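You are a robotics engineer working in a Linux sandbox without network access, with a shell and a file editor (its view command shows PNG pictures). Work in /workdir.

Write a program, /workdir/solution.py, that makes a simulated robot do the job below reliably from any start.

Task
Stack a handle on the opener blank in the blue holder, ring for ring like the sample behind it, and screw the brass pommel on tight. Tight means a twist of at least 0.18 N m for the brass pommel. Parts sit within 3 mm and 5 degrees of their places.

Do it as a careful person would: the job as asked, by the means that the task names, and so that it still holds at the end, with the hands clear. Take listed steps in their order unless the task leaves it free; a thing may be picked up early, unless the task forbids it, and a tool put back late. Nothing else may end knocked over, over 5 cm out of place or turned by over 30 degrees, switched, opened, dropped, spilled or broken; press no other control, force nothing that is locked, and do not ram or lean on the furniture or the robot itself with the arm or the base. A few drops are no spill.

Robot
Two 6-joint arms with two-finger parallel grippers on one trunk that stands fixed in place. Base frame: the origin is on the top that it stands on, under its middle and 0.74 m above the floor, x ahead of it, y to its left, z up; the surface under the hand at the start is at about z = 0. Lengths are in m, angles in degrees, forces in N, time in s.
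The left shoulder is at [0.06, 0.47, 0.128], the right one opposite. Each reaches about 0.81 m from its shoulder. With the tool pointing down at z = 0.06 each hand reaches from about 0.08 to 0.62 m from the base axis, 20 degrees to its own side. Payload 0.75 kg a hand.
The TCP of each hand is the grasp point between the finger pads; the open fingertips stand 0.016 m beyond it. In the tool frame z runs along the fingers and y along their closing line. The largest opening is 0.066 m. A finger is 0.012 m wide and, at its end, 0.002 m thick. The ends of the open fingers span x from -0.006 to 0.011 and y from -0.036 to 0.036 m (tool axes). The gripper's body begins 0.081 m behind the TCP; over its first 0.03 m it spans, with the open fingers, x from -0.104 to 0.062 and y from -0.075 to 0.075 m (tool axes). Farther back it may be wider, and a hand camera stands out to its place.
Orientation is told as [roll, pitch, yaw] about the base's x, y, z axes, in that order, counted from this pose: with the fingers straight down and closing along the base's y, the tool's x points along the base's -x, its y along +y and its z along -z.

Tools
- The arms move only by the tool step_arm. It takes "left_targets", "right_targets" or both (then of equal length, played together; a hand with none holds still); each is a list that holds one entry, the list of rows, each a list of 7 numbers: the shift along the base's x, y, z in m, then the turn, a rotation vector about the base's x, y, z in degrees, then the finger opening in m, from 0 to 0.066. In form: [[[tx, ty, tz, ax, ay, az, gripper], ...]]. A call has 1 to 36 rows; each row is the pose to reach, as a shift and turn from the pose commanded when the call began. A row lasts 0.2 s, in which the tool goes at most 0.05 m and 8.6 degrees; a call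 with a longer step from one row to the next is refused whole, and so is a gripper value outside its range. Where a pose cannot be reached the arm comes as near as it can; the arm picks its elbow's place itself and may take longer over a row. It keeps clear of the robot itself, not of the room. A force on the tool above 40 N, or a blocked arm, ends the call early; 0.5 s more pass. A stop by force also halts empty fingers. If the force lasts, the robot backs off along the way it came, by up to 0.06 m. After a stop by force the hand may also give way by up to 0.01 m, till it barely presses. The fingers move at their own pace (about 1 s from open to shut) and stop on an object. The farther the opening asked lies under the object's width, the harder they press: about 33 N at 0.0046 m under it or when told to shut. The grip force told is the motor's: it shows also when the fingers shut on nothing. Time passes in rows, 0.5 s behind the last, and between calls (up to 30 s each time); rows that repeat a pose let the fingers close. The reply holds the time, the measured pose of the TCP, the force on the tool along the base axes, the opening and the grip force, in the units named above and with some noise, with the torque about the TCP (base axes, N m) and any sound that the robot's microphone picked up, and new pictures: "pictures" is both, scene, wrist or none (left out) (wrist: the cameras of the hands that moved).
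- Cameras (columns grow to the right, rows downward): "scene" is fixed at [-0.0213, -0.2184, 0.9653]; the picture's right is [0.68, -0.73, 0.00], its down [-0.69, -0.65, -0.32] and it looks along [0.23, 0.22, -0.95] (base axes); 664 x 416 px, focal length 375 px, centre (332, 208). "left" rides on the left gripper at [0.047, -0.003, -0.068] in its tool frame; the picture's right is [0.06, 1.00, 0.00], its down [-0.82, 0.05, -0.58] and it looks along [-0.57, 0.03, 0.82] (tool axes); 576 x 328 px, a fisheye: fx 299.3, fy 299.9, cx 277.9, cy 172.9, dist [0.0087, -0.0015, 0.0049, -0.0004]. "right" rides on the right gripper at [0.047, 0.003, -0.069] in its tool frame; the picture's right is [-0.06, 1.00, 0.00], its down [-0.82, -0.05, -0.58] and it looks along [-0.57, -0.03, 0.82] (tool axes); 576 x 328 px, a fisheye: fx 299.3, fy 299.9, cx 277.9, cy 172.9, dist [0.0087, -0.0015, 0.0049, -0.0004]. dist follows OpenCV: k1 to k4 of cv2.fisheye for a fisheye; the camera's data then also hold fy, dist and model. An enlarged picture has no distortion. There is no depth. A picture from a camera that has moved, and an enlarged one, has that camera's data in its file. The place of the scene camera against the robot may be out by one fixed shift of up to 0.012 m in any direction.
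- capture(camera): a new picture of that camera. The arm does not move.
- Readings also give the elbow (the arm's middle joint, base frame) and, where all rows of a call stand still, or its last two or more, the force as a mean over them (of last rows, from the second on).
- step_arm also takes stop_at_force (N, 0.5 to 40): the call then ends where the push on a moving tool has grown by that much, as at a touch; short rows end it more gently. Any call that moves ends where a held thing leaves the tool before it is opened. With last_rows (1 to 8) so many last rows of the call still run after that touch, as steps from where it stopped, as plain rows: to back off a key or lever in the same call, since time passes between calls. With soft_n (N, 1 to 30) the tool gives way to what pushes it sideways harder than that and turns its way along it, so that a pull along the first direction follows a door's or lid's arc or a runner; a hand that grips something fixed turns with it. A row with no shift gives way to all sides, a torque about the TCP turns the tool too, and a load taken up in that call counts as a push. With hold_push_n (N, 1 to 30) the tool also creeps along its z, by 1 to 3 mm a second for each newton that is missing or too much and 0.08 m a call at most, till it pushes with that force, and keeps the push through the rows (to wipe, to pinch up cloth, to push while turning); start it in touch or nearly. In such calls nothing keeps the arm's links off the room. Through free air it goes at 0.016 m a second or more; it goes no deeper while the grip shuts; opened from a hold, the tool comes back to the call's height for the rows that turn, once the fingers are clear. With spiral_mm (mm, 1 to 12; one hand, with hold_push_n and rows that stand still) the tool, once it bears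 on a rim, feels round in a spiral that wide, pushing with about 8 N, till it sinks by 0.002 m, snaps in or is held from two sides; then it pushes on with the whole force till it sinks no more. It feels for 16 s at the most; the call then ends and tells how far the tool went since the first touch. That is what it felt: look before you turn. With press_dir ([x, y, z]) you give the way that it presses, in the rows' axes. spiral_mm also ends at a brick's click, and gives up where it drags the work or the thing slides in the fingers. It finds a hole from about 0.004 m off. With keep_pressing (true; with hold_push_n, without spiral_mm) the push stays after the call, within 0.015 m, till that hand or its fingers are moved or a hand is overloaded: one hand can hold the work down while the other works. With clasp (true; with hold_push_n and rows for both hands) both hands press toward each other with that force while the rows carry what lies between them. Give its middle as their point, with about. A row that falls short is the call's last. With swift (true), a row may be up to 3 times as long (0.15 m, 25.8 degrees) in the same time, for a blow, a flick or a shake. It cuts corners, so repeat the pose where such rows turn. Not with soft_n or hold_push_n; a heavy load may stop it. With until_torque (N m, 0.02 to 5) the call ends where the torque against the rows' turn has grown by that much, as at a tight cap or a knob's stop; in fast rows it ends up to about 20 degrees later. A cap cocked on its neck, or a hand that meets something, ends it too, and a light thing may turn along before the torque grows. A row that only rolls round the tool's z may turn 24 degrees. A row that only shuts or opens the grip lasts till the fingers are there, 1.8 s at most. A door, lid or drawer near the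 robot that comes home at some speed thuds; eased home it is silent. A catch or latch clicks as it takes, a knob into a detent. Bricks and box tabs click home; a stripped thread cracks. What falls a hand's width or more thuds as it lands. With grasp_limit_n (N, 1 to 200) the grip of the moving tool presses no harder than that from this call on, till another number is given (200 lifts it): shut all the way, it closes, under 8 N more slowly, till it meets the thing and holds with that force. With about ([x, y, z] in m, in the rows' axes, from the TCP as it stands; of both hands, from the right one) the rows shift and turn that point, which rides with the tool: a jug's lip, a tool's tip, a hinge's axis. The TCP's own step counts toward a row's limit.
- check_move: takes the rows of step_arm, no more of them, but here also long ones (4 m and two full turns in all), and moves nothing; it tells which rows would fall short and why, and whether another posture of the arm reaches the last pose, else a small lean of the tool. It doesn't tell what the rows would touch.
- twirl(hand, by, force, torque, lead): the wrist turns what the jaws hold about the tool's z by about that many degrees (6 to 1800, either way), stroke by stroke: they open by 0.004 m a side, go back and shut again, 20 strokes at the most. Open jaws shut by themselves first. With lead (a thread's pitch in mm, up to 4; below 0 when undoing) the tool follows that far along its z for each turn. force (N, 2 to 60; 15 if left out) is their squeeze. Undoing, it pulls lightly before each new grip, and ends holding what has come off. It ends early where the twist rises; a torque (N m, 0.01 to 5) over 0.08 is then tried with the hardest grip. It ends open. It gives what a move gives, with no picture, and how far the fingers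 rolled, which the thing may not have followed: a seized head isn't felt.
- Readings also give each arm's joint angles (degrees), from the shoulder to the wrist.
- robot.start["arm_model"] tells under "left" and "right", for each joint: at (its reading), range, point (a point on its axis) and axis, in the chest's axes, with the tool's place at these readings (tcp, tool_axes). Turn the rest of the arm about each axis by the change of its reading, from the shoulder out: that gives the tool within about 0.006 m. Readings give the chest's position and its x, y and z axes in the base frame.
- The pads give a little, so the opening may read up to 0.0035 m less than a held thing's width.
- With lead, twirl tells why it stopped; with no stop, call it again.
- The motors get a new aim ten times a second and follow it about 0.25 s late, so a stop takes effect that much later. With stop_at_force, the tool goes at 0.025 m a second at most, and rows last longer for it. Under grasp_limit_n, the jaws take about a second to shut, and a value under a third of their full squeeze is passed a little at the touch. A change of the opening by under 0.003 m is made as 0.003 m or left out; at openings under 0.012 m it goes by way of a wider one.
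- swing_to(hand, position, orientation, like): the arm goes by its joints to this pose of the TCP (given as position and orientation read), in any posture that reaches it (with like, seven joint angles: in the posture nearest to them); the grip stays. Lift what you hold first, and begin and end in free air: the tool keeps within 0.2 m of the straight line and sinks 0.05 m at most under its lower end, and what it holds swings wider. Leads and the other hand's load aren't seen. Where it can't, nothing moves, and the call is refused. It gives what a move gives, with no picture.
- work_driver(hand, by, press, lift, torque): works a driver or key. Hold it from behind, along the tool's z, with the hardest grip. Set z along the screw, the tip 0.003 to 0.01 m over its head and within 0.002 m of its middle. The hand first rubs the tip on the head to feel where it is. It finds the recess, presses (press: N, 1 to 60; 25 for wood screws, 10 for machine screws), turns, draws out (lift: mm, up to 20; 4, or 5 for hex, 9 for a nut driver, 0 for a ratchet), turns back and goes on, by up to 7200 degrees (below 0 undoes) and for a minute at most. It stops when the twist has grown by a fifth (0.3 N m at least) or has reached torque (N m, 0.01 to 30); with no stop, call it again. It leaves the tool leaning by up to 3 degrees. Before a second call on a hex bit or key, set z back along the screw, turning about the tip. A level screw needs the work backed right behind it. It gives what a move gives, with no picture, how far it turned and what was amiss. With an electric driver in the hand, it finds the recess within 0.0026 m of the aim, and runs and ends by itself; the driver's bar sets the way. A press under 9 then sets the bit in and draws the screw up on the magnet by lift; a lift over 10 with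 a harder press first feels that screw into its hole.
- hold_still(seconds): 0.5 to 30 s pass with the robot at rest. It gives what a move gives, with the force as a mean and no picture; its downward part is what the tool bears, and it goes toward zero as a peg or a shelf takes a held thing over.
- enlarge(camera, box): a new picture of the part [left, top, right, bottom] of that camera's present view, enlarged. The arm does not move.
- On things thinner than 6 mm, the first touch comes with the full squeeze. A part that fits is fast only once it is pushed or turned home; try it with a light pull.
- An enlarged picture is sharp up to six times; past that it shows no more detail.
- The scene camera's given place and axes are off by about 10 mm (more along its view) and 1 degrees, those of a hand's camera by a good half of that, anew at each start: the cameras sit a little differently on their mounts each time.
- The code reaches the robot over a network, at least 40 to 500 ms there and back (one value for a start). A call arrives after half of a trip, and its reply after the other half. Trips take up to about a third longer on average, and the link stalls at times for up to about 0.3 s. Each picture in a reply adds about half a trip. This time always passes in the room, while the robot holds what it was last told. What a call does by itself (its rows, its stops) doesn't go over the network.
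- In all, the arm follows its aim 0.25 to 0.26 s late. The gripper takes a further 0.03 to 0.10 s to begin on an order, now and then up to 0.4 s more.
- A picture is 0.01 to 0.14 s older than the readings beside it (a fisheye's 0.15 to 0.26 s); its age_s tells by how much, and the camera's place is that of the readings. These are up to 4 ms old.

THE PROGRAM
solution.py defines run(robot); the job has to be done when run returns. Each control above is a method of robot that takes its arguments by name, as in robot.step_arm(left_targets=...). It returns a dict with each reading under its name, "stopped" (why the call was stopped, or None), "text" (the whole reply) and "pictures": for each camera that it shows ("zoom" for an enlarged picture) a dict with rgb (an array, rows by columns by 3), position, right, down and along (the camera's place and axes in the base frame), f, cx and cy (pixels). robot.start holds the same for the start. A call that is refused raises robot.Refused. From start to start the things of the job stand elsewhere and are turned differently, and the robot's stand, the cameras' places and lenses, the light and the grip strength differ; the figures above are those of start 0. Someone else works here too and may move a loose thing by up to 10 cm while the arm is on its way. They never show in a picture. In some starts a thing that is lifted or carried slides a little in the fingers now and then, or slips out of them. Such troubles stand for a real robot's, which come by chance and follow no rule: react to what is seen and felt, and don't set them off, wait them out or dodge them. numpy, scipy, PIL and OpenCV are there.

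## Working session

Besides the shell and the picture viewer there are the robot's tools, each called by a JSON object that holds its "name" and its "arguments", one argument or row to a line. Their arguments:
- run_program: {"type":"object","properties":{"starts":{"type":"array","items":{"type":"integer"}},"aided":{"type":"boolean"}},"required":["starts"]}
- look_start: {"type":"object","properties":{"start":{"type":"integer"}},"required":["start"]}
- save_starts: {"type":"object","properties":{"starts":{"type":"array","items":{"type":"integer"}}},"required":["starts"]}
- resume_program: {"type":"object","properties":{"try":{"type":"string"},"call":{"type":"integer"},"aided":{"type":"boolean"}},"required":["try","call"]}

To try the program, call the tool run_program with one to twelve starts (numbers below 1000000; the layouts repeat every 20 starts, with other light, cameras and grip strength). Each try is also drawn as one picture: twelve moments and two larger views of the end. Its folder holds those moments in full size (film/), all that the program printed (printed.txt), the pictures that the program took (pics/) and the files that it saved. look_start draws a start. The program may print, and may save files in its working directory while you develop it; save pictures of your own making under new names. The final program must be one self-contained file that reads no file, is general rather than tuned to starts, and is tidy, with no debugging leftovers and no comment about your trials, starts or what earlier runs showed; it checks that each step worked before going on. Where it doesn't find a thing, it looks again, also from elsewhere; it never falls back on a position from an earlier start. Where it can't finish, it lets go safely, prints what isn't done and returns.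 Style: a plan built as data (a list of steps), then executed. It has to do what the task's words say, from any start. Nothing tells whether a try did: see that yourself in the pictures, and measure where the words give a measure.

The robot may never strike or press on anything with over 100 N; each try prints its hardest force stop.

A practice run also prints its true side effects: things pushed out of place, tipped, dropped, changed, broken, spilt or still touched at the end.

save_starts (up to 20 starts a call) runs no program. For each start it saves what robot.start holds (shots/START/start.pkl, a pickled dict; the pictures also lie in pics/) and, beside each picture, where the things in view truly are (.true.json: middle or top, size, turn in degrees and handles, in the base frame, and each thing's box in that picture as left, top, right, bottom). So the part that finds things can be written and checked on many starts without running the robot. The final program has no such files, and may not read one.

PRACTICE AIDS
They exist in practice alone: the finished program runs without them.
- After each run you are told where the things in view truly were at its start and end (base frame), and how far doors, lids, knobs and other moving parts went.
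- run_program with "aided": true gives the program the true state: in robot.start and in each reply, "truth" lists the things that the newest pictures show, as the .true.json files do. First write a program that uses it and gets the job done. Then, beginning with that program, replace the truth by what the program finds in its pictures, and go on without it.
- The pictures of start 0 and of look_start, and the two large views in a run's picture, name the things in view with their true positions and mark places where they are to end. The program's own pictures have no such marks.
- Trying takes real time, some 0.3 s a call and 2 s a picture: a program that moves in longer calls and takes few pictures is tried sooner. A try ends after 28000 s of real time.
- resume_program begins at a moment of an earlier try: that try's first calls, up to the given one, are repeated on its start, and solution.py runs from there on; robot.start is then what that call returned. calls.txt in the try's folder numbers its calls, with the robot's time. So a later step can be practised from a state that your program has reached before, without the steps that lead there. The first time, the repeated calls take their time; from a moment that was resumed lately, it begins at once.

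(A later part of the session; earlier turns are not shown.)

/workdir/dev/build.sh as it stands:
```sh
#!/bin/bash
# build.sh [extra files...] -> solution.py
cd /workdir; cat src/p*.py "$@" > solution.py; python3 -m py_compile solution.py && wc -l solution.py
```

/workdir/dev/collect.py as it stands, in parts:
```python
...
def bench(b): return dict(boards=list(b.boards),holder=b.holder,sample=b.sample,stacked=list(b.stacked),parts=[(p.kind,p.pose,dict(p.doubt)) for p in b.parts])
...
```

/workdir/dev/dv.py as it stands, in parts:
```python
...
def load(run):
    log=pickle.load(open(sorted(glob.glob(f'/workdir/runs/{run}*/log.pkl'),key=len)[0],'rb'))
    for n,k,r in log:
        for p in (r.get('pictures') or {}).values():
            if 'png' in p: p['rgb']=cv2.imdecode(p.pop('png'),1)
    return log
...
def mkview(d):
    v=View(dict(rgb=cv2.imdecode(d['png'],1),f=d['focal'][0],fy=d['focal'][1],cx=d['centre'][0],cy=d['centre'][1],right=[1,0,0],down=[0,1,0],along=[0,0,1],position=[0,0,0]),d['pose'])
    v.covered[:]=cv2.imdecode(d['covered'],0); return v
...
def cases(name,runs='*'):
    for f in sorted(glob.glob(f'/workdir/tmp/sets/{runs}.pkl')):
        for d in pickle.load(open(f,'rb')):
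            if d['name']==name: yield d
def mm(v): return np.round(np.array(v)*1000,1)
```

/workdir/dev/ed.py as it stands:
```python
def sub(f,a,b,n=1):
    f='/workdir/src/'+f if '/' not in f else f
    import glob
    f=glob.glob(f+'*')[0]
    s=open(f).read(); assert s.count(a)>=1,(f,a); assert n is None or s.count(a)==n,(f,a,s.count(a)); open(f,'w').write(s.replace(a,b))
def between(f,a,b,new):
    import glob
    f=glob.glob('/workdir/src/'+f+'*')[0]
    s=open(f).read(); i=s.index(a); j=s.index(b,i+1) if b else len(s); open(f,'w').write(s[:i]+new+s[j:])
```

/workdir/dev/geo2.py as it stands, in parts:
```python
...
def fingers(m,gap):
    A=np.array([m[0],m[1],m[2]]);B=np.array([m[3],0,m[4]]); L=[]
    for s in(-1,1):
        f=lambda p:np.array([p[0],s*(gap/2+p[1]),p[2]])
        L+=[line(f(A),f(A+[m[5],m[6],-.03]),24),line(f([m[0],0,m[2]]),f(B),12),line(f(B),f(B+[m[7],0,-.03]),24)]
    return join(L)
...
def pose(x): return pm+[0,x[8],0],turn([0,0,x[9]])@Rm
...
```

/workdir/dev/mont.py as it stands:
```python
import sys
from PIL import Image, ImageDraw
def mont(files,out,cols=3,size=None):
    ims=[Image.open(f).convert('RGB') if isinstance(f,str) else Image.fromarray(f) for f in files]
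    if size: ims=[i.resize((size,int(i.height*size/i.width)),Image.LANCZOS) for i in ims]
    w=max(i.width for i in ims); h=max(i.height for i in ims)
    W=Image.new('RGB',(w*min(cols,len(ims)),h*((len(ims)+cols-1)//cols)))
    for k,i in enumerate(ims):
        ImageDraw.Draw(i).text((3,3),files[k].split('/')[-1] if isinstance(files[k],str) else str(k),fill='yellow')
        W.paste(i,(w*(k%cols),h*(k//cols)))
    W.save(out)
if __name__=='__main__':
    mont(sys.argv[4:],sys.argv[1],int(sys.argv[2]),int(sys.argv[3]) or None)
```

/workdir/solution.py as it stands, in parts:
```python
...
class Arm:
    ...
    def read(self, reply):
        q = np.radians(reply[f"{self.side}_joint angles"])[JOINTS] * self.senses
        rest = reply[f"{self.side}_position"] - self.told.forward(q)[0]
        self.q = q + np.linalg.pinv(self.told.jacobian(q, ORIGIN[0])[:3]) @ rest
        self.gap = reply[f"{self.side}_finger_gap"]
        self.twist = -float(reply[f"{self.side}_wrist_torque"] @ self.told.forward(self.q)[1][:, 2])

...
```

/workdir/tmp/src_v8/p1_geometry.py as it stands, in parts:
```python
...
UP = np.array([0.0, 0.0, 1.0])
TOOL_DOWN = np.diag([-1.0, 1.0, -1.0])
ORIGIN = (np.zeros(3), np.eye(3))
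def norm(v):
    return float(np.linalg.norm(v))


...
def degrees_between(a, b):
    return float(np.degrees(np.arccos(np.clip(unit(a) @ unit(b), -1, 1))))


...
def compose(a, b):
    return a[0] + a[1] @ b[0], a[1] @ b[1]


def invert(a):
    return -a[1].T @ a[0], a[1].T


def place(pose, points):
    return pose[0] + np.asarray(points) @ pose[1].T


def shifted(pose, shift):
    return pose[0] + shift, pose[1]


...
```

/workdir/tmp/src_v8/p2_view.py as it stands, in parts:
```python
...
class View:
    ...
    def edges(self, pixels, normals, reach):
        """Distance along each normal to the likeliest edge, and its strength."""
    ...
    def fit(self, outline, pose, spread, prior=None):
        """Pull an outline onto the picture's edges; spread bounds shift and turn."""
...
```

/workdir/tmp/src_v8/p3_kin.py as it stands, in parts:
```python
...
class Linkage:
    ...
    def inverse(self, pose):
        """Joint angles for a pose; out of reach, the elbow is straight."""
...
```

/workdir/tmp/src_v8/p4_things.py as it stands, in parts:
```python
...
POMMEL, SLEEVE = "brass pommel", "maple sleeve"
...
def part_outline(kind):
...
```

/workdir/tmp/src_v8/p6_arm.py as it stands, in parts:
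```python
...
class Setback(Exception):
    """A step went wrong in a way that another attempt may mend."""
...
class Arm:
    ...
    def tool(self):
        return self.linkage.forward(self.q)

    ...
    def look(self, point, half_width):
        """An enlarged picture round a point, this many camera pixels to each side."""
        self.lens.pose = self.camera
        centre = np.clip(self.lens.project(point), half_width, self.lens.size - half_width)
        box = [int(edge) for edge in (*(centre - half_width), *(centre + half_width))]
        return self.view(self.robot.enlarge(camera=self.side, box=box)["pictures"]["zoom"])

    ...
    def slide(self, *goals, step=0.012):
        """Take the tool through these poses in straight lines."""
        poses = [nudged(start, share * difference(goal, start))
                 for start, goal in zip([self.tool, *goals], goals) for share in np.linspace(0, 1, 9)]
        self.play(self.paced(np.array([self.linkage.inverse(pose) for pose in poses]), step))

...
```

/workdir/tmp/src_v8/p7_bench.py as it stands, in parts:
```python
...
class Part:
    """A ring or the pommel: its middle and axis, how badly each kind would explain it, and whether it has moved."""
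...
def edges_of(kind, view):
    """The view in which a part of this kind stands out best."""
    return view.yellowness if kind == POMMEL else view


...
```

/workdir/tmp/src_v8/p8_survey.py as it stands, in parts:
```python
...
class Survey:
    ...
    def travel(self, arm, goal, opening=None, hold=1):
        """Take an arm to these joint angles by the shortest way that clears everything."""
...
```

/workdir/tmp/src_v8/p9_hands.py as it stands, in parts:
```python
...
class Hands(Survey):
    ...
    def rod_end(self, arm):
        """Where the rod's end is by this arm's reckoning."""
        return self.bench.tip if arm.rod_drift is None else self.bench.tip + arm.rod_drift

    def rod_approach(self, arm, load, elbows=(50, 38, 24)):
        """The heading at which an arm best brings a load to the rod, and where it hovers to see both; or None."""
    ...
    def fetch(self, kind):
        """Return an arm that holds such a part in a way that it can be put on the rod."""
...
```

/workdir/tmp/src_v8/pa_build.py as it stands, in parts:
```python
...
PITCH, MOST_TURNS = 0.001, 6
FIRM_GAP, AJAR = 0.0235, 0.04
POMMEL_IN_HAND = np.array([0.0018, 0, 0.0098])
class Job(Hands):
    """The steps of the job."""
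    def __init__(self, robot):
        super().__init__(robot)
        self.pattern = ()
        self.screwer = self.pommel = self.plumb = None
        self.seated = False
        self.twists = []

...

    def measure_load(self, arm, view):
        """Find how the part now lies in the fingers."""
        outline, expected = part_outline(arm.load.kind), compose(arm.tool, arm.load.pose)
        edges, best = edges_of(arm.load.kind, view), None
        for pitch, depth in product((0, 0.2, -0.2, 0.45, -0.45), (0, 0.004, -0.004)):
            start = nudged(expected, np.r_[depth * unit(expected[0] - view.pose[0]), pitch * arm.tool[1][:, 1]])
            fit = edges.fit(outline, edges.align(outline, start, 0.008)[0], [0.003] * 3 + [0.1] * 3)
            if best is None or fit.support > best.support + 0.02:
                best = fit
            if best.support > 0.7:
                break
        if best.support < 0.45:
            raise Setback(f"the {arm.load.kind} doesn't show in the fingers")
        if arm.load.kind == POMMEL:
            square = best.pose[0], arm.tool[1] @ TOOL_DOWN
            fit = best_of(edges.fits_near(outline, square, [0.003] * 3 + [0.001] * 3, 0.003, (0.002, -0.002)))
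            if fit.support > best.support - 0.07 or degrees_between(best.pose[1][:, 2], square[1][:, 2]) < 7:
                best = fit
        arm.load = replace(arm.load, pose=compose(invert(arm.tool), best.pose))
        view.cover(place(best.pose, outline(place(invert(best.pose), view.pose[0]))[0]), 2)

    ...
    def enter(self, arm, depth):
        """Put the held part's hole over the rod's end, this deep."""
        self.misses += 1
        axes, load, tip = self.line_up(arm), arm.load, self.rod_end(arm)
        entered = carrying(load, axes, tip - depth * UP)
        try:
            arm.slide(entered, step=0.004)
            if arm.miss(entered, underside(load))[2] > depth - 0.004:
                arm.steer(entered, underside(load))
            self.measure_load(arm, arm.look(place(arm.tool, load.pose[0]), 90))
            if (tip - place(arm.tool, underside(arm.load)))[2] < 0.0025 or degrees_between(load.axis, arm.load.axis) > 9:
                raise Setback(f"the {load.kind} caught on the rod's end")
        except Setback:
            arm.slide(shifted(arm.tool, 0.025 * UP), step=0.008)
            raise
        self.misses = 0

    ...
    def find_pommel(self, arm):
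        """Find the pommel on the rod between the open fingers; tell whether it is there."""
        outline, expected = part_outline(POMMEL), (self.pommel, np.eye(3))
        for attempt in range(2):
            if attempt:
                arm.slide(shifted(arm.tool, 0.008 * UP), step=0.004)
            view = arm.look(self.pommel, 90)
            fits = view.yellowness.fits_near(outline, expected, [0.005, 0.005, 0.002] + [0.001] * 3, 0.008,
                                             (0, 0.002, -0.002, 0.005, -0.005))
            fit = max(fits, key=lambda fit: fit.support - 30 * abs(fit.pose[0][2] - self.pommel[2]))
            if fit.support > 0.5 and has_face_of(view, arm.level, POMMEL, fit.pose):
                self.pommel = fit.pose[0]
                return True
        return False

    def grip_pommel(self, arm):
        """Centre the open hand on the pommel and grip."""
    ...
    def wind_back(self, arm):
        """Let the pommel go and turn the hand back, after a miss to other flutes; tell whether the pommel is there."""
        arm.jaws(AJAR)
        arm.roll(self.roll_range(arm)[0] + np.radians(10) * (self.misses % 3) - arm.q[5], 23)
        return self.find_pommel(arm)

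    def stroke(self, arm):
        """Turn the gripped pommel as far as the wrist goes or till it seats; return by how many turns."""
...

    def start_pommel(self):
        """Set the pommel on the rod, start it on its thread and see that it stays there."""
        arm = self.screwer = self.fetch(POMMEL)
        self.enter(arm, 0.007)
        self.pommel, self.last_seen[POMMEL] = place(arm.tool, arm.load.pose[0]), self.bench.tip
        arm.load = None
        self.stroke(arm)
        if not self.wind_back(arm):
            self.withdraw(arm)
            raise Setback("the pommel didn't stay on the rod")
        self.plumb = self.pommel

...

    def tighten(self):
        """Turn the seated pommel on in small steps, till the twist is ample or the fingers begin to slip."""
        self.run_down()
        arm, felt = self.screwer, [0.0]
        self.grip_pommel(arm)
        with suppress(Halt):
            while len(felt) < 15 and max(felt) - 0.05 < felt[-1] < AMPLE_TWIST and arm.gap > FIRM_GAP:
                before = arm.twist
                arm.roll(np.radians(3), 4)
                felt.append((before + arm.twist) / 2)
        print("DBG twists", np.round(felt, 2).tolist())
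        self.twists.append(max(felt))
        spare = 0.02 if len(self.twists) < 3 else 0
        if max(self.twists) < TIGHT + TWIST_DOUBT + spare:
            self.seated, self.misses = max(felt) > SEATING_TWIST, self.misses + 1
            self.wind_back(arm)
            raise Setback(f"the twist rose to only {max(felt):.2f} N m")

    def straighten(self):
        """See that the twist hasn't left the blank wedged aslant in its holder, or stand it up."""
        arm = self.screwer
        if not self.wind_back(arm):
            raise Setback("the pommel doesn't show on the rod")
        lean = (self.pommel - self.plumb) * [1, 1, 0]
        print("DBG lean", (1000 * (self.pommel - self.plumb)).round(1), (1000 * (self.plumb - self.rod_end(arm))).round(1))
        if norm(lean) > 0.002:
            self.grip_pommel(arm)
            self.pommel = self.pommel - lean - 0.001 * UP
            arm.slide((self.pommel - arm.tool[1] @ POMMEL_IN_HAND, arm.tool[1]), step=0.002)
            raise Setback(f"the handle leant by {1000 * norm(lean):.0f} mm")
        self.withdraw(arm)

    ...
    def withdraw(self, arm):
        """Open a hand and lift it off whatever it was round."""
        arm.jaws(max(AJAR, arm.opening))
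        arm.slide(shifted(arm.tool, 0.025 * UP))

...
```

View /workdir/tmp/m.png

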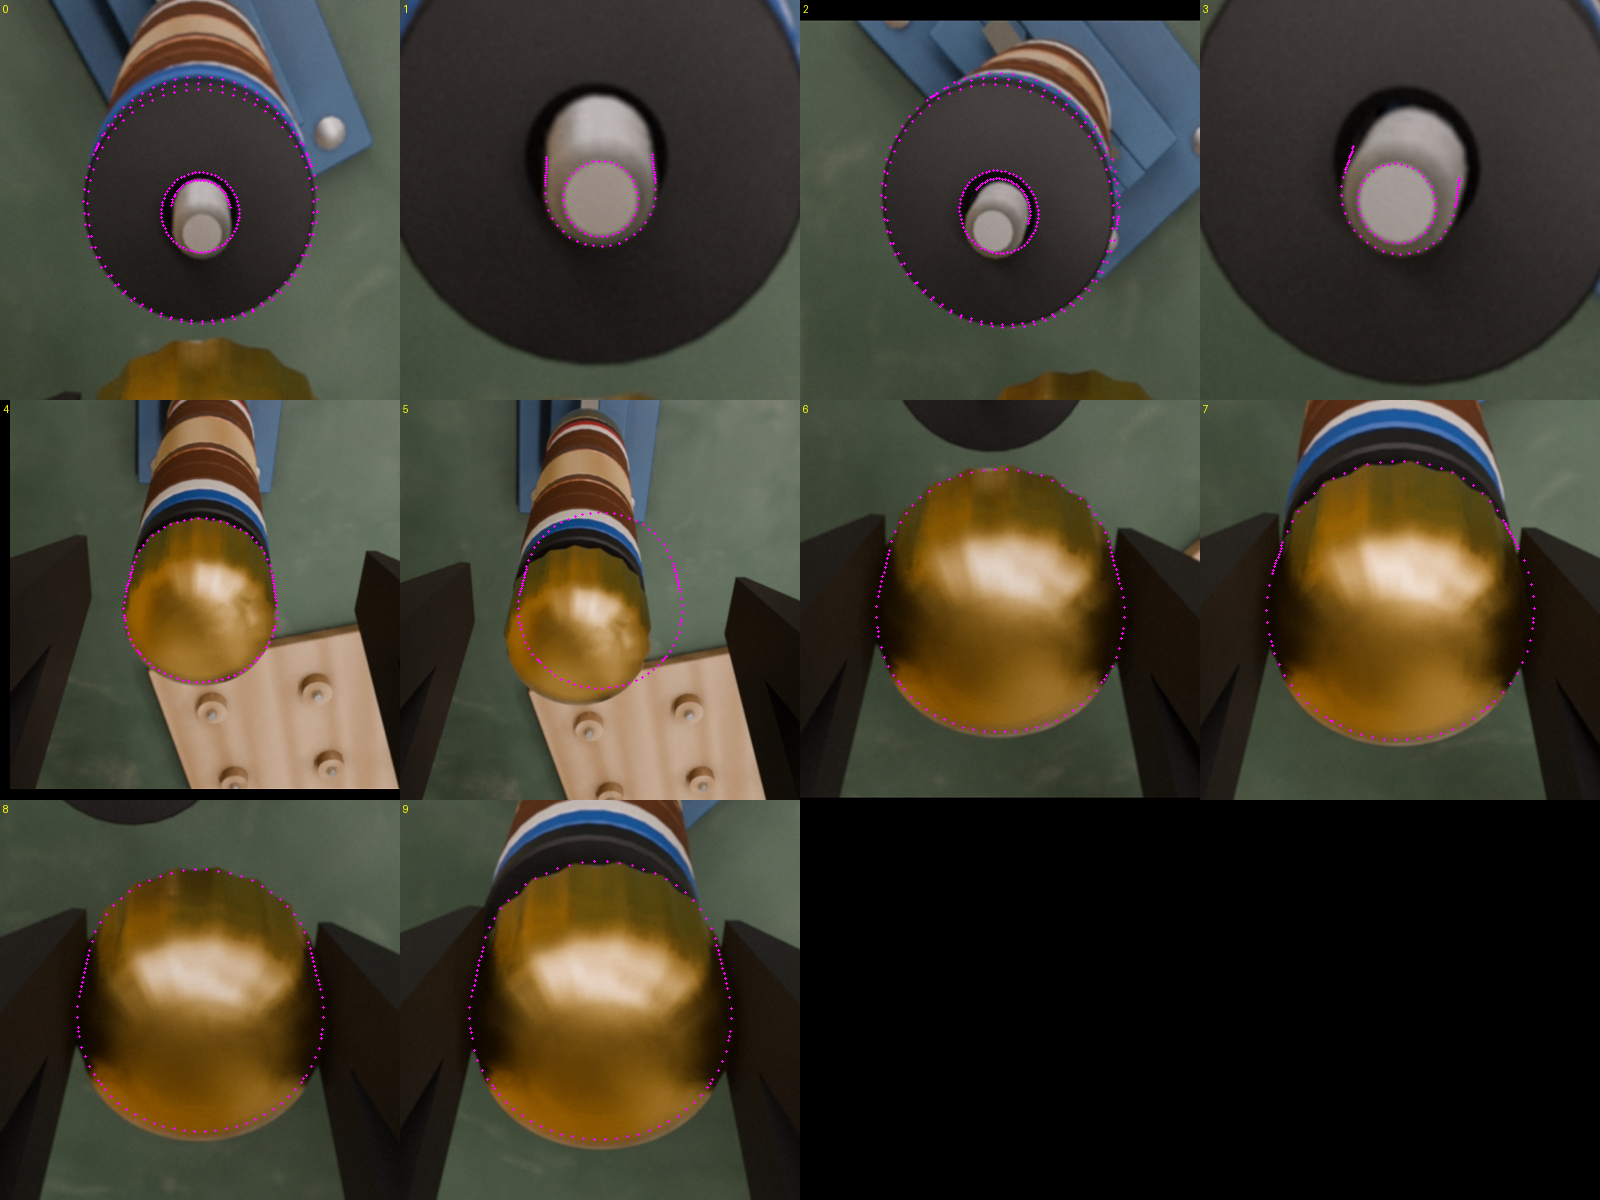

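```bash
cd /workdir/dev; cat ../tmp/c.txt; cat > d17.py <<'EOF'
from dv import *
ims=[]; prev=None; import collections; S=collections.defaultdict(list)
for f in sorted(glob.glob('/workdir/tmp/sets/0[23]*.pkl')):
    D=[d for d in pickle.load(open(f,'rb')) if d['name'] in('load','tip')]
    for k,d in enumerate(D):
        if d['name']!='load' or d['out'] is None: continue
        post=not(k+1<len(D) and D[k+1]['name']=='tip' and D[k+1]['i']==d['i'])
        if not post: continue
        kind=d['kind']; v=mkview(d['view']); e=edges_of(kind,v); ol=part_outline(kind); ex=compose(d['tool'],d['pose'])
        tight=e.fit(ol,ex,[.0002]*3+[.005]*3); free=e.fit(ol,compose(d['tool'],d['out']),[.0002]*3+[.005]*3)
        row=(d['run'][9:],d['i'],kind[:8],'d',mm(d['out'][0]-d['pose'][0]),'tilt %.1f'%degrees_between(d['out'][1][:,2],d['pose'][1][:,2]),'tight %.2f'%tight.support,mm(place(invert(d['tool']),tight.pose[0])-d['pose'][0]),'out %.2f'%free.support)
        t=degrees_between(d['out'][1][:,2],d['pose'][1][:,2]); S[kind==POMMEL].append(t)
        if kind==POMMEL or t>4 or norm(d['out'][0]-d['pose'][0])>.0015: print(*row)
print(len(S[False]),np.percentile(S[False],[50,90,99]))
EOF
python3 d17.py
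```

```text
032_start49 105
032_start52 105
032_start37 102
032_start39 106
20 281 brass po d [0.1 0.  0. ] tilt 0.0 tight 0.84 [0.1 0.  0.1] out 0.85
24 303 brass po d [ 0.7  0.  -0.9] tilt 0.0 tight 0.77 [ 0.3  0.  -0.4] out 0.82
27 308 brass po d [ 0.1  0.  -0.2] tilt 0.0 tight 0.72 [ 0.1  0.  -0.2] out 0.73
34 326 brass po d [ 0.2  0.  -0.2] tilt 0.0 tight 0.77 [ 0.2  0.  -0.2] out 0.79
22 293 brass po d [ 0.4  0.2 -0.4] tilt 0.0 tight 0.75 [ 0.2  0.1 -0.1] out 0.76
25 309 brass po d [ 0.3 -0.  -0.4] tilt 0.0 tight 0.85 [ 0.2  0.  -0.2] out 0.85
26 314 brass po d [ 1.1 -0.1 -1.3] tilt 0.0 tight 0.63 [ 0.1 -0.  -0.2] out 0.71
28 75 red spac d [-0.2  0.  -0.5] tilt 15.1 tight 0.48 [-0.3  0.  -0.3] out 0.90
28 308 brass po d [ 0.3  0.  -0.5] tilt 0.0 tight 0.76 [ 0.1 -0.  -0.1] out 0.74
32 559 brass po d [ 0.2 -0.1 -0.4] tilt 0.0 tight 0.72 [ 0.  -0.  -0.1] out 0.73
32 587 brass po d [ 0.4  0.1 -0.6] tilt 0.0 tight 0.70 [ 0.1  0.1 -0.2] out 0.73
51 310 brass po d [ 0.6 -0.2 -0.8] tilt 0.0 tight 0.73 [ 0.1 -0.  -0.1] out 0.71
36 309 brass po d [ 0.4 -0.  -0.6] tilt 0.0 tight 0.81 [ 0.2 -0.  -0.4] out 0.82
53 308 brass po d [ 0.6  0.1 -1. ] tilt 0.0 tight 0.74 [ 0.  -0.  -0.1] out 0.76
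55 293 brass po d [ 0.5 -0.  -0.6] tilt 0.0 tight 0.78 [ 0.1 -0.  -0.2] out 0.79
70 336 brass po d [ 0.4  0.  -0.6] tilt 0.0 tight 0.75 [ 0.1  0.  -0.2] out 0.78
37 292 brass po d [ 0.3 -0.1 -1. ] tilt 0.0 tight 0.73 [-0.  -0.1 -0.3] out 0.71
38 301 brass po d [ 2.2  0.  -1.9] tilt 10.3 tight 0.53 [-0.   0.2  0.1] out 0.62
38 321 brass po d [ 0.9 -0.2 -1.1] tilt 0.0 tight 0.52 [ 0.1 -0.  -0.1] out 0.65
39 313 brass po d [ 0.6  0.3 -0.4] tilt 0.0 tight 0.78 [0.3 0.2 0.1] out 0.78
49 305 brass po d [ 0.1 -0.1 -0.2] tilt 0.0 tight 0.71 [ 0.  -0.  -0.1] out 0.72
52 314 brass po d [ 0.4  0.  -0.2] tilt 0.0 tight 0.78 [ 0.3 -0.  -0. ] out 0.78
299 [0.0771 0.1783 0.3594]
```

```bash
cd /workdir/dev; python3 - <<'EOF'
from ed import *
sub('pa','''    def measure_load(self, arm, view):
        """Find how the part now lies in the fingers."""''','''    def measure_load(self, arm, view, trusted=False):
        """Find how the part now lies in the fingers; a trusted pose yields only to one that fits far better."""''')
sub('pa','''                best = fit
        arm.load = replace(''','''                best = fit
        if trusted:
            known = edges.fit(outline, expected, [0.0002] * 3 + [0.005] * 3)
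            best = known if known.support > best.support - 0.2 else best
        arm.load = replace(''')
sub('pa','''self.measure_load(arm, arm.look(place(arm.tool, load.pose[0]), 90))''','''self.measure_load(arm, arm.look(place(arm.tool, load.pose[0]), 90), trusted=True)''')
sub('pa','''        """Find the pommel on the rod between the open fingers; tell whether it is there."""''','''        """Find the pommel on the rod, between or below the open fingers; tell whether it is there."""''')
sub('pa','''[0.001] * 3, 0.008,
                                             (0, 0.002, -0.002, 0.005, -0.005))
            fit = max(fits, key=lambda fit: fit.support - 30 * abs(fit.pose[0][2] - self.pommel[2]))''','''[0.001] * 3, 0.012,
                                             (0, 0.002, -0.002, 0.005, -0.005, 0.009, -0.009, 0.013, -0.013))
            fit = max(fits, key=lambda fit: fit.support - min(0.15, 30 * abs(fit.pose[0][2] - self.pommel[2])))''')
between('pa','''    def start_pommel(self):''','''    def tighten(self):''','''    def return_to_pommel(self):
        """Whether the pommel that was let go at the rod is on it after all; if so, the open hand goes round it."""
        arm = self.screwer
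        approach = arm and self.rod_approach(arm, Part(POMMEL, (POMMEL_IN_HAND, TOOL_DOWN)))
        if not approach or any(one.load for one in self.arms):
            return False
        self.travel(arm, arm.linkage.inverse(shifted(approach[1], 0.008 * UP)), AJAR, hold=2)
        self.pommel, axes = self.rod_end(arm) + 0.003 * UP, arm.tool[1]
        if not self.find_pommel(arm):
            return False
        round_it = self.pommel - axes @ POMMEL_IN_HAND, axes
        arm.slide(shifted(round_it, 0.02 * UP), round_it, step=0.007)
        return self.wind_back(arm)

    def start_pommel(self):
        """Set the pommel on the rod, start it on its thread and see that it stays there."""
        if self.return_to_pommel():
            return
        arm = self.fetch(POMMEL)
        self.enter(arm, 0.007)
        self.pommel, self.last_seen[POMMEL] = place(arm.tool, arm.load.pose[0]), self.bench.tip
        self.screwer, arm.load = arm, None
        self.stroke(arm)
        if not self.wind_back(arm):
            self.withdraw(arm)
            raise Setback("the pommel doesn't show on the rod")

    def run_down(self):
        """Turn the pommel, stroke by stroke, till it seats."""
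        arm, turns = self.screwer, 0
        while not self.seated:
            if turns > MOST_TURNS:
                raise Setback("the pommel doesn't seat")
            self.loose_places.append(self.pommel)
            self.grip_pommel(arm)
            turns += max(0.15, self.stroke(arm))
            self.wind_back(arm)

''')
sub('pa','''        self.screwer = self.pommel = self.plumb = None
        self.seated = False
        self.twists = []''','''        self.screwer = self.pommel = None
        self.seated = False
        self.loose_places, self.twists = [], []''')
sub('pa','''        lean = (self.pommel - self.plumb) * [1, 1, 0]
        print("DBG lean", (1000 * (self.pommel - self.plumb)).round(1), (1000 * (self.plumb - self.rod_end(arm))).round(1))''','''        lean = (self.pommel - np.median(self.loose_places or [self.rod_end(arm)], axis=0)) * [1, 1, 0]
        print("DBG lean", (1000 * lean).round(1), (1000 * (np.array(self.loose_places) - self.rod_end(arm))).round(1).tolist())''')
EOF
cat > d18.py <<'EOF'
from dv import *
class A: pass
n=0
for d in cases('pommel','0[23]*'):
    v=mkview(d['view']); J=Job.__new__(Job); J.pommel=d['pose']; a=A(); a.level=d['level']; a.look=lambda *x:v; a.slide=lambda *x,**k:None; a.tool=ORIGIN
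    r=J.find_pommel(a); n+=1
    if not r or norm(J.pommel-d['out'])>.0006: print(d['run'],d['i'],r,'exp',mm(d['pose']),'old',mm(d['out']),'new',mm(J.pommel))
print(n)
EOF
time python3 d18.py; cat hyb.py | head -60
```

```text
026_start24 321 True exp [309.5  54.5 197. ] old [309.8  54.7 196.7] new [309.8  55.  196.1]
026_start24 326 True exp [309.8  54.7 195.8] old [309.4  54.4 195.8] new [309.3  54.7 195.1]
026_start24 332 True exp [309.4  54.4 195.3] old [309.4  54.3 195.3] new [309.4  54.6 194.5]
026_start24 343 True exp [309.4  54.3 195.3] old [309.6  54.4 195.3] new [309.6  54.7 194.3]
026_start27 312 True exp [147.1  97.9 201. ] old [147.4  98.6 201. ] new [147.4  98.7 200.4]
026_start34 337 True exp [242.6  52.7 201.7] old [242.4  53.  202.1] new [242.4  53.2 201.1]
026_start34 369 True exp [242.7  52.6 199.8] old [242.6  52.8 200. ] new [242.5  53.  199.2]
032_start38 327 True exp [207.   -4.1 208.7] old [207.   -4.1 208.7] new [210.3   5.6 200.2]
108

import pickle as _pk, traceback as _tb, glob as _gl
class _Rec:
    def __init__(s,r):
        s._r=r; s.Refused=r.Refused; s.i=0
        s.old=_pk.load(open(_gl.glob(f'/workdir/runs/{RESUME[0]}/log.pkl')[0],'rb'))[:RESUME[1]+1]; s.log=list(s.old); s.start=s._fat(s.old[0][2])
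    def _fat(s,r):
        r=dict(r); r['pictures']={c:{**p,'rgb':cv2.imdecode(p['png'],1)} for c,p in (r.get('pictures') or {}).items()}; return r
    def _slim(s,r):
        r=dict(r); r['pictures']={c:{**{k:v for k,v in p.items() if k!='rgb'},'png':cv2.imencode('.png',p['rgb'])[1]} for c,p in (r.get('pictures') or {}).items()}; return r
    def __getattr__(s,n):
        def f(**k):
            s.i+=1
            if s.i<len(s.old):
                if s.old[s.i][0]!=n: raise SystemError(f'replay diverged at {s.i}: {n}')
                if 'refused' in s.old[s.i][2]: raise s.Refused(s.old[s.i][2]['refused'])
                return s._fat(s.old[s.i][2])
            try: r=getattr(s._r,n)(**k)
            except s.Refused as e: s.log.append((n,k,{'refused':str(e)})); raise
            s.log.append((n,k,s._slim(r))); return r
        return f
_run=run
def run(robot):
    r=_Rec(robot)
    try: _run(r)
    except Exception: _tb.print_exc()
    finally: _pk.dump(r.log,open('log.pkl','wb'))
real	0m12.307s
user	0m12.058s
sys	0m0.351s
```

```bash
cd /workdir; cat > tmp/patch1.py <<'EOF'

RESUME=('032_start38',324)
_ml=Job.measure_load
Job.measure_load=lambda s,arm,view,trusted=False:_ml(s,arm,view)
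_fp=Job.find_pommel; _n=[0]
def _fp2(s,arm):
    _n[0]+=1
    if _n[0]==1: return False
    r=_fp(s,arm); print('find',r,(1000*s.pommel).round(1)); return r
Job.find_pommel=_fp2
EOF
dev/build.sh tmp/patch1.py dev/hyb.py; sed -n 324,326p runs/032_start38/calls.txt
```

```text
2264 solution.py
324 496.4 s step_arm
325 496.4 s enlarge
326 498.1 s step_arm
```

{"name": "resume_program", "arguments": {
  "try": "032_start38",
  "call": 324
}}

```text
start 38: the program ran to its end; ended at 615 s after 53 calls; force stops 0; side effects: none; picture: runs/033_start38/film.png
truly, at the start (base frame, m): brass ferrule middle [0.114, 0.21, 0.023], turned -72.0 degrees; black spacer middle [0.158, -0.181, 0.02], turned -80.0 degrees; red spacer middle [0.077, 0.137, 0.02], turned -72.0 degrees; white spacer middle [0.236, -0.285, 0.02], turned -80.0 degrees; leather washer middle [0.152, 0.283, 0.022], turned -72.0 degrees; leather washer middle [0.179, -0.295, 0.022], turned -80.0 degrees; copper ring middle [0.041, 0.248, 0.02], turned -72.0 degrees; maple sleeve middle [0.122, -0.092, 0.01], turned -1.0 degrees; copper ring middle [0.216, -0.171, 0.02], turned -80.0 degrees; leather washer middle [0.187, 0.172, 0.022], turned -72.0 degrees; leather washer middle [0.273, -0.16, 0.022], turned -80.0 degrees; white spacer middle [0.169, -0.238, 0.02], turned -80.0 degrees; blue spacer middle [0.097, 0.265, 0.02], turned -72.0 degrees; black spacer middle [0.17, 0.228, 0.02], turned -72.0 degrees; brass pommel middle [0.241, -0.242, 0.018], turned 150.0 degrees; yellow spacer middle [0.293, -0.275, 0.02], turned -80.0 degrees
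truly, at the end (base frame, m): brass ferrule middle [0.2, 0.0, 0.082], turned -12.0 degrees; black spacer middle [0.2, 0.0, 0.18], turned -100.0 degrees; red spacer middle [0.2, 0.0, 0.094], turned -7.0 degrees; white spacer middle [0.2, 0.0, 0.17], turned -2.0 degrees; leather washer middle [0.2, 0.0, 0.154], turned -33.0 degrees; leather washer middle [0.2, 0.0, 0.106], turned -81.0 degrees; copper ring middle [0.2, 0.0, 0.147], turned -5.0 degrees; maple sleeve middle [0.2, 0.0, 0.135], turned -30.0 degrees; copper ring middle [0.2, 0.0, 0.122], turned -91.0 degrees; leather washer middle [0.2, 0.0, 0.163], turned -37.0 degrees; leather washer middle [0.2, 0.0, 0.115], turned -82.0 degrees; white spacer middle [0.2, 0.0, 0.099], turned -92.0 degrees; blue spacer middle [0.2, 0.0, 0.175], turned -17.0 degrees; black spacer middle [0.2, 0.0, 0.089], turned -36.0 degrees; brass pommel middle [0.2, 0.0, 0.192], turned -148.0 degrees; yellow spacer middle [0.293, -0.275, 0.02], turned -80.0 degrees
start the pommel on the rod: the brass pommel caught on the rod's end
start the pommel on the rod: the pommel doesn't show on the rod
find True [209.8   6.3 199.3]
find True [210.    5.7 200. ]
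find True [209.9   5.1 200.2]
find True [209.7   5.3 199.1]
find True [209.4   5.6 197.8]
find True [209.7   5.7 196.6]
DBG twists [0.0, 0.08, 0.15, 0.17, 0.22, 0.28, 0.28, 0.27, 0.29]
find True [209.7   5.5 196.6]
DBG lean [-0.2  0.1 -0. ] [[2.6, 10.0, -4.5], [2.5, 9.4, -4.3], [2.3, 9.7, -5.5], [2.0, 9.9, -6.7]]
The handle is stacked and its pommel is tight.
```

```bash
cd /workdir; cp -r src tmp/src_v9; wc -l solution.py src/*.py | tail -3; tail -5 solution.py; sed -n 168,300p src/pa_build.py; cat dev/dropper.py dev/rec_drop.py
```

```text
   308 src/p9_hands.py
   375 src/pa_build.py
  4491 total
def run(robot):
    r=_Rec(robot)
    try: _run(r)
    except Exception: _tb.print_exc()
    finally: _pk.dump(r.log,open('log.pkl','wb'))
        q = np.c_[np.tile(arm.q[:5], (len(angles), 1)), angles]
        obstacles = self.bench.obstacles()
        room = clearance(arm.body(q, AJAR), obstacles[obstacles[:, -1] > 0.21])
        barred = angles[room < min(0.02, np.median(room))]
        return barred[barred < arm.q[5]].max(initial=-np.pi) + 0.3, barred[barred > arm.q[5]].min(initial=np.pi) - 0.3

    def find_pommel(self, arm):
        """Find the pommel on the rod, between or below the open fingers; tell whether it is there."""
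        outline, expected = part_outline(POMMEL), (self.pommel, np.eye(3))
        for attempt in range(2):
            if attempt:
                arm.slide(shifted(arm.tool, 0.008 * UP), step=0.004)
            view = arm.look(self.pommel, 90)
            fits = view.yellowness.fits_near(outline, expected, [0.005, 0.005, 0.002] + [0.001] * 3, 0.012,
                                             (0, 0.002, -0.002, 0.005, -0.005, 0.009, -0.009, 0.013, -0.013))
            fit = max(fits, key=lambda fit: fit.support - min(0.15, 30 * abs(fit.pose[0][2] - self.pommel[2])))
            if fit.support > 0.5 and has_face_of(view, arm.level, POMMEL, fit.pose):
                self.pommel = fit.pose[0]
                return True
        return False

    def grip_pommel(self, arm):
        """Centre the open hand on the pommel and grip."""
        axes = attitude(heading(-arm.tool[1][:, 0]), 0)
        arm.opening = AJAR
        if not arm.settle((self.pommel - axes @ POMMEL_IN_HAND, axes), POMMEL_IN_HAND, 0.0011, 0.0011):
            raise Setback("the hand doesn't come to rest round the pommel")
        arm.jaws(0)
        if not FIRM_GAP < arm.gap < 0.028:
            self.wind_back(arm)
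            raise Setback("the fingers didn't close on the pommel")

    def wind_back(self, arm):
        """Let the pommel go and turn the hand back, after a miss to other flutes; tell whether the pommel is there."""
        arm.jaws(AJAR)
        arm.roll(self.roll_range(arm)[0] + np.radians(10) * (self.misses % 3) - arm.q[5], 23)
        return self.find_pommel(arm)

    def stroke(self, arm):
        """Turn the gripped pommel as far as the wrist goes or till it seats; return by how many turns."""
        start = arm.q[5]
        try:
            arm.roll(np.clip(self.roll_range(arm)[1] - start, 0, np.radians(320)), 9, until_torque=SEATING_TWIST)
            self.seated = arm.gap < FIRM_GAP
        except Halt:
            self.seated = True
        turns = (arm.q[5] - start) / (2 * np.pi)
        self.pommel = self.pommel - PITCH * turns * UP
        return turns

    def return_to_pommel(self):
        """Whether the pommel that was let go at the rod is on it after all; if so, the open hand goes round it."""
        arm = self.screwer
        approach = arm and self.rod_approach(arm, Part(POMMEL, (POMMEL_IN_HAND, TOOL_DOWN)))
        if not approach or any(one.load for one in self.arms):
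            return False
        self.travel(arm, arm.linkage.inverse(shifted(approach[1], 0.008 * UP)), AJAR, hold=2)
        self.pommel, axes = self.rod_end(arm) + 0.003 * UP, arm.tool[1]
        if not self.find_pommel(arm):
            return False
        round_it = self.pommel - axes @ POMMEL_IN_HAND, axes
        arm.slide(shifted(round_it, 0.02 * UP), round_it, step=0.007)
        return self.wind_back(arm)

    def start_pommel(self):
        """Set the pommel on the rod, start it on its thread and see that it stays there."""
        if self.return_to_pommel():
            return
        arm = self.fetch(POMMEL)
        self.enter(arm, 0.007)
        self.pommel, self.last_seen[POMMEL] = place(arm.tool, arm.load.pose[0]), self.bench.tip
        self.screwer, arm.load = arm, None
        self.stroke(arm)
        if not self.wind_back(arm):
            self.withdraw(arm)
            raise Setback("the pommel doesn't show on the rod")

    def run_down(self):
        """Turn the pommel, stroke by stroke, till it seats."""
        arm, turns = self.screwer, 0
        while not self.seated:
            if turns > MOST_TURNS:
                raise Setback("the pommel doesn't seat")
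            self.loose_places.append(self.pommel)
            self.grip_pommel(arm)
            turns += max(0.15, self.stroke(arm))
            self.wind_back(arm)

    def tighten(self):
        """Turn the seated pommel on in small steps, till the twist is ample or the fingers begin to slip."""
        self.run_down()
        arm, felt = self.screwer, [0.0]
        self.grip_pommel(arm)
        with suppress(Halt):
            while len(felt) < 15 and max(felt) - 0.05 < felt[-1] < AMPLE_TWIST and arm.gap > FIRM_GAP:
                before = arm.twist
                arm.roll(np.radians(3), 4)
                felt.append((before + arm.twist) / 2)
        print("DBG twists", np.round(felt, 2).tolist())
        self.twists.append(max(felt))
        spare = 0.02 if len(self.twists) < 3 else 0
        if max(self.twists) < TIGHT + TWIST_DOUBT + spare:
            self.seated, self.misses = max(felt) > SEATING_TWIST, self.misses + 1
            self.wind_back(arm)
            raise Setback(f"the twist rose to only {max(felt):.2f} N m")

    def straighten(self):
        """See that the twist hasn't left the blank wedged aslant in its holder, or stand it up."""
        arm = self.screwer
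        if not self.wind_back(arm):
            raise Setback("the pommel doesn't show on the rod")
        lean = (self.pommel - np.median(self.loose_places or [self.rod_end(arm)], axis=0)) * [1, 1, 0]
        print("DBG lean", (1000 * lean).round(1), (1000 * (np.array(self.loose_places) - self.rod_end(arm))).round(1).tolist())
        if norm(lean) > 0.002:
            self.grip_pommel(arm)
            self.pommel = self.pommel - lean - 0.001 * UP
            arm.slide((self.pommel - arm.tool[1] @ POMMEL_IN_HAND, arm.tool[1]), step=0.002)
            raise Setback(f"the handle leant by {1000 * norm(lean):.0f} mm")
        self.withdraw(arm)

    def compare(self):
        """See from the side that the handle reads like the sample."""
        views = (self.view_handle(turned)[0] for turned in (0, 40, -40))
        if not any(read_handle(view, self.bench.holder, [*self.bench.stock, POMMEL]) == self.pattern for view in views if view):
            raise Setback("the handle doesn't look like the sample")

    def withdraw(self, arm):
        """Open a hand and lift it off whatever it was round."""
        arm.jaws(max(AJAR, arm.opening))
        arm.slide(shifted(arm.tool, 0.025 * UP))

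    def clear_hands(self):
        """Set down what the hands may still hold, and park them."""

class _Dropper:
    """dev only: lets a carried part go now and then"""
    def __init__(s, r):
        s._r = r; s.start = r.start; s.Refused = r.Refused
        s.rng = np.random.default_rng(int(abs(r.start['left_position'][0]) * 1e4)); s.gap = {}; s.cool = 0
    def __getattr__(s, n):
        def f(**k):
            side = next((h for h in ('left', 'right') if h + '_targets' in k), None)
            if n == 'step_arm' and set(k) == {side + '_targets'}:
                rows = k[side + '_targets'][0]
                if rows[0][6] == 0 and len(rows) > 7 and norm(rows[-1][:3]) > .08 and s.gap.get(side, 0) > .02 and s.rng.random() < .4:
                    j = int(s.rng.integers(1, len(rows) - 1))
                    s._r.step_arm(**{side + '_targets': [rows[:j] + [[*row[:6], .036] for row in rows[j:j + 3]]]})
                    r = s._r.step_arm(**{side + '_targets': [[[0] * 7]]})
                    print('DEV drop at', np.round(r[side + '_position'], 3), 't', r['t'])
                    r = dict(r); r['stopped'] = 'the held thing left the tool'; s.gap[side] = 0
                    return r
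            r = getattr(s._r, n)(**k)
            if side: s.gap[side] = r[side + '_finger_gap']
            return r
        return f
_run0 = run
_run1 = run
def run(robot): _run1(_Dropper(robot))
```

```bash
cd /workdir; dev/build.sh; python3 - <<'EOF'
import ast,re,collections
s=open('solution.py').read(); t=ast.parse(s)
names=[n.name for n in ast.walk(t) if isinstance(n,(ast.FunctionDef,ast.ClassDef))]
for n in t.body:
    if isinstance(n,ast.Assign):
        for x in ast.walk(n.targets[0]):
            if isinstance(x,ast.Name): names.append(x.id)
    if isinstance(n,(ast.Import,ast.ImportFrom)): names+=[a.asname or a.name for a in n.names]
print('unused',[n for n in names if len(re.findall(r'\b'+re.escape(n)+r'\b',s))<2])
print('dups',[n for n,c in collections.Counter(names).items() if c>1])
attrs=set(re.findall(r'self\.(\w+)',s)); print('attrs once',[a for a in attrs if len(re.findall(r'\.'+a+r'\b',s))<2 and a not in names])
for f in ast.walk(t):
    if isinstance(f,ast.FunctionDef):
        st={x.id for x in ast.walk(f) if isinstance(x,ast.Name) and isinstance(x.ctx,ast.Store)}|{a.arg for a in f.args.args}
        ld={x.id for x in ast.walk(f) if isinstance(x,ast.Name) and isinstance(x.ctx,ast.Load)}
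        u=st-ld-{'_','self','cls'}
        if u: print('unused local',f.name,u)
for i,l in enumerate(s.split('\n'),1):
    if len(l)>120: print(i,len(l),l.strip()[:70])
EOF
cat dev/rec.py
```

```text
2227 solution.py
unused []
dups ['__init__', 'pixels', 'cover', 'outline', 'search', 'hover']
attrs once ['OFFSETS']
unused local find_fixture {'score'}
447 125 GROUNDS = (((60, 160), (0.11, 0.5), (-1.3, 0.25)), ((195, 211), (0.3, 
1015 122 if top < low[2] - 0.08 or (np.array([x, y]) < low[:2] - span).any() or
1075 121 ground = np.min([misfit(self.tones, ranges) for ranges in (GROUNDS[:-1
1227 122 return np.log1p((hue / 0.07) ** 2 + (saturation / 0.14) ** 2 + (bright
1391 123 poses = [compose(compose(models[s.arm][0].forward(s.q), models[s.arm][
1415 129 self.travel(arm, arm.lifted(arm.home + [0.4 * np.sign(-arm.told.should
1486 122 places = [board[0] for board in bench.boards] + list(lattice((0.08, 0.
1644 121 if arm.can_take(q).all() and q[:, 2].min() > elbow and clearance(arm.b
1669 121 for cost, middle in holds(part.kind, tilt) for dearer, opening in ((0,
1720 123 """A part as it lies in a close picture, or another of its kind close 
1727 122 return replace(other, pose=pose) if pose else find_any_way_up(view, ar
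1757 123 bench.parts = [other for other in bench.parts if other.kind != kind or
1808 132 stretch = np.max([outside(np.linalg.norm(points - one.told.shoulder, a
1810 125 for point, turned in product(points[np.argsort(stretch + 0.05 * away -
1963 121 if (tip - place(arm.tool, underside(arm.load)))[2] < 0.0025 or degrees
2132 127 print("DBG lean", (1000 * lean).round(1), (1000 * (np.array(self.loose
2143 128 if not any(read_handle(view, self.bench.holder, [*self.bench.stock, PO

import pickle as _pk, time as _tm, traceback as _tb
class _Rec:
    def __init__(s,r): s._r=r; s.start=r.start; s.Refused=r.Refused; s.log=[('start',{},s._slim(r.start))]
    def _slim(s,r):
        r=dict(r); r['pictures']={c:{**{k:v for k,v in p.items() if k!='rgb'},'png':cv2.imencode('.png',p['rgb'])[1]} for c,p in (r.get('pictures') or {}).items()}; return r
    def __getattr__(s,n):
        def f(**k):
            try: r=getattr(s._r,n)(**k)
            except s.Refused as e: s.log.append((n,k,{'refused':str(e)})); raise
            s.log.append((n,k,s._slim(r))); return r
        return f
_run=run
def run(robot):
    r=_Rec(robot)
    try: _run(r)
    except Exception: _tb.print_exc()
    finally: _pk.dump(r.log,open('log.pkl','wb'))
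```

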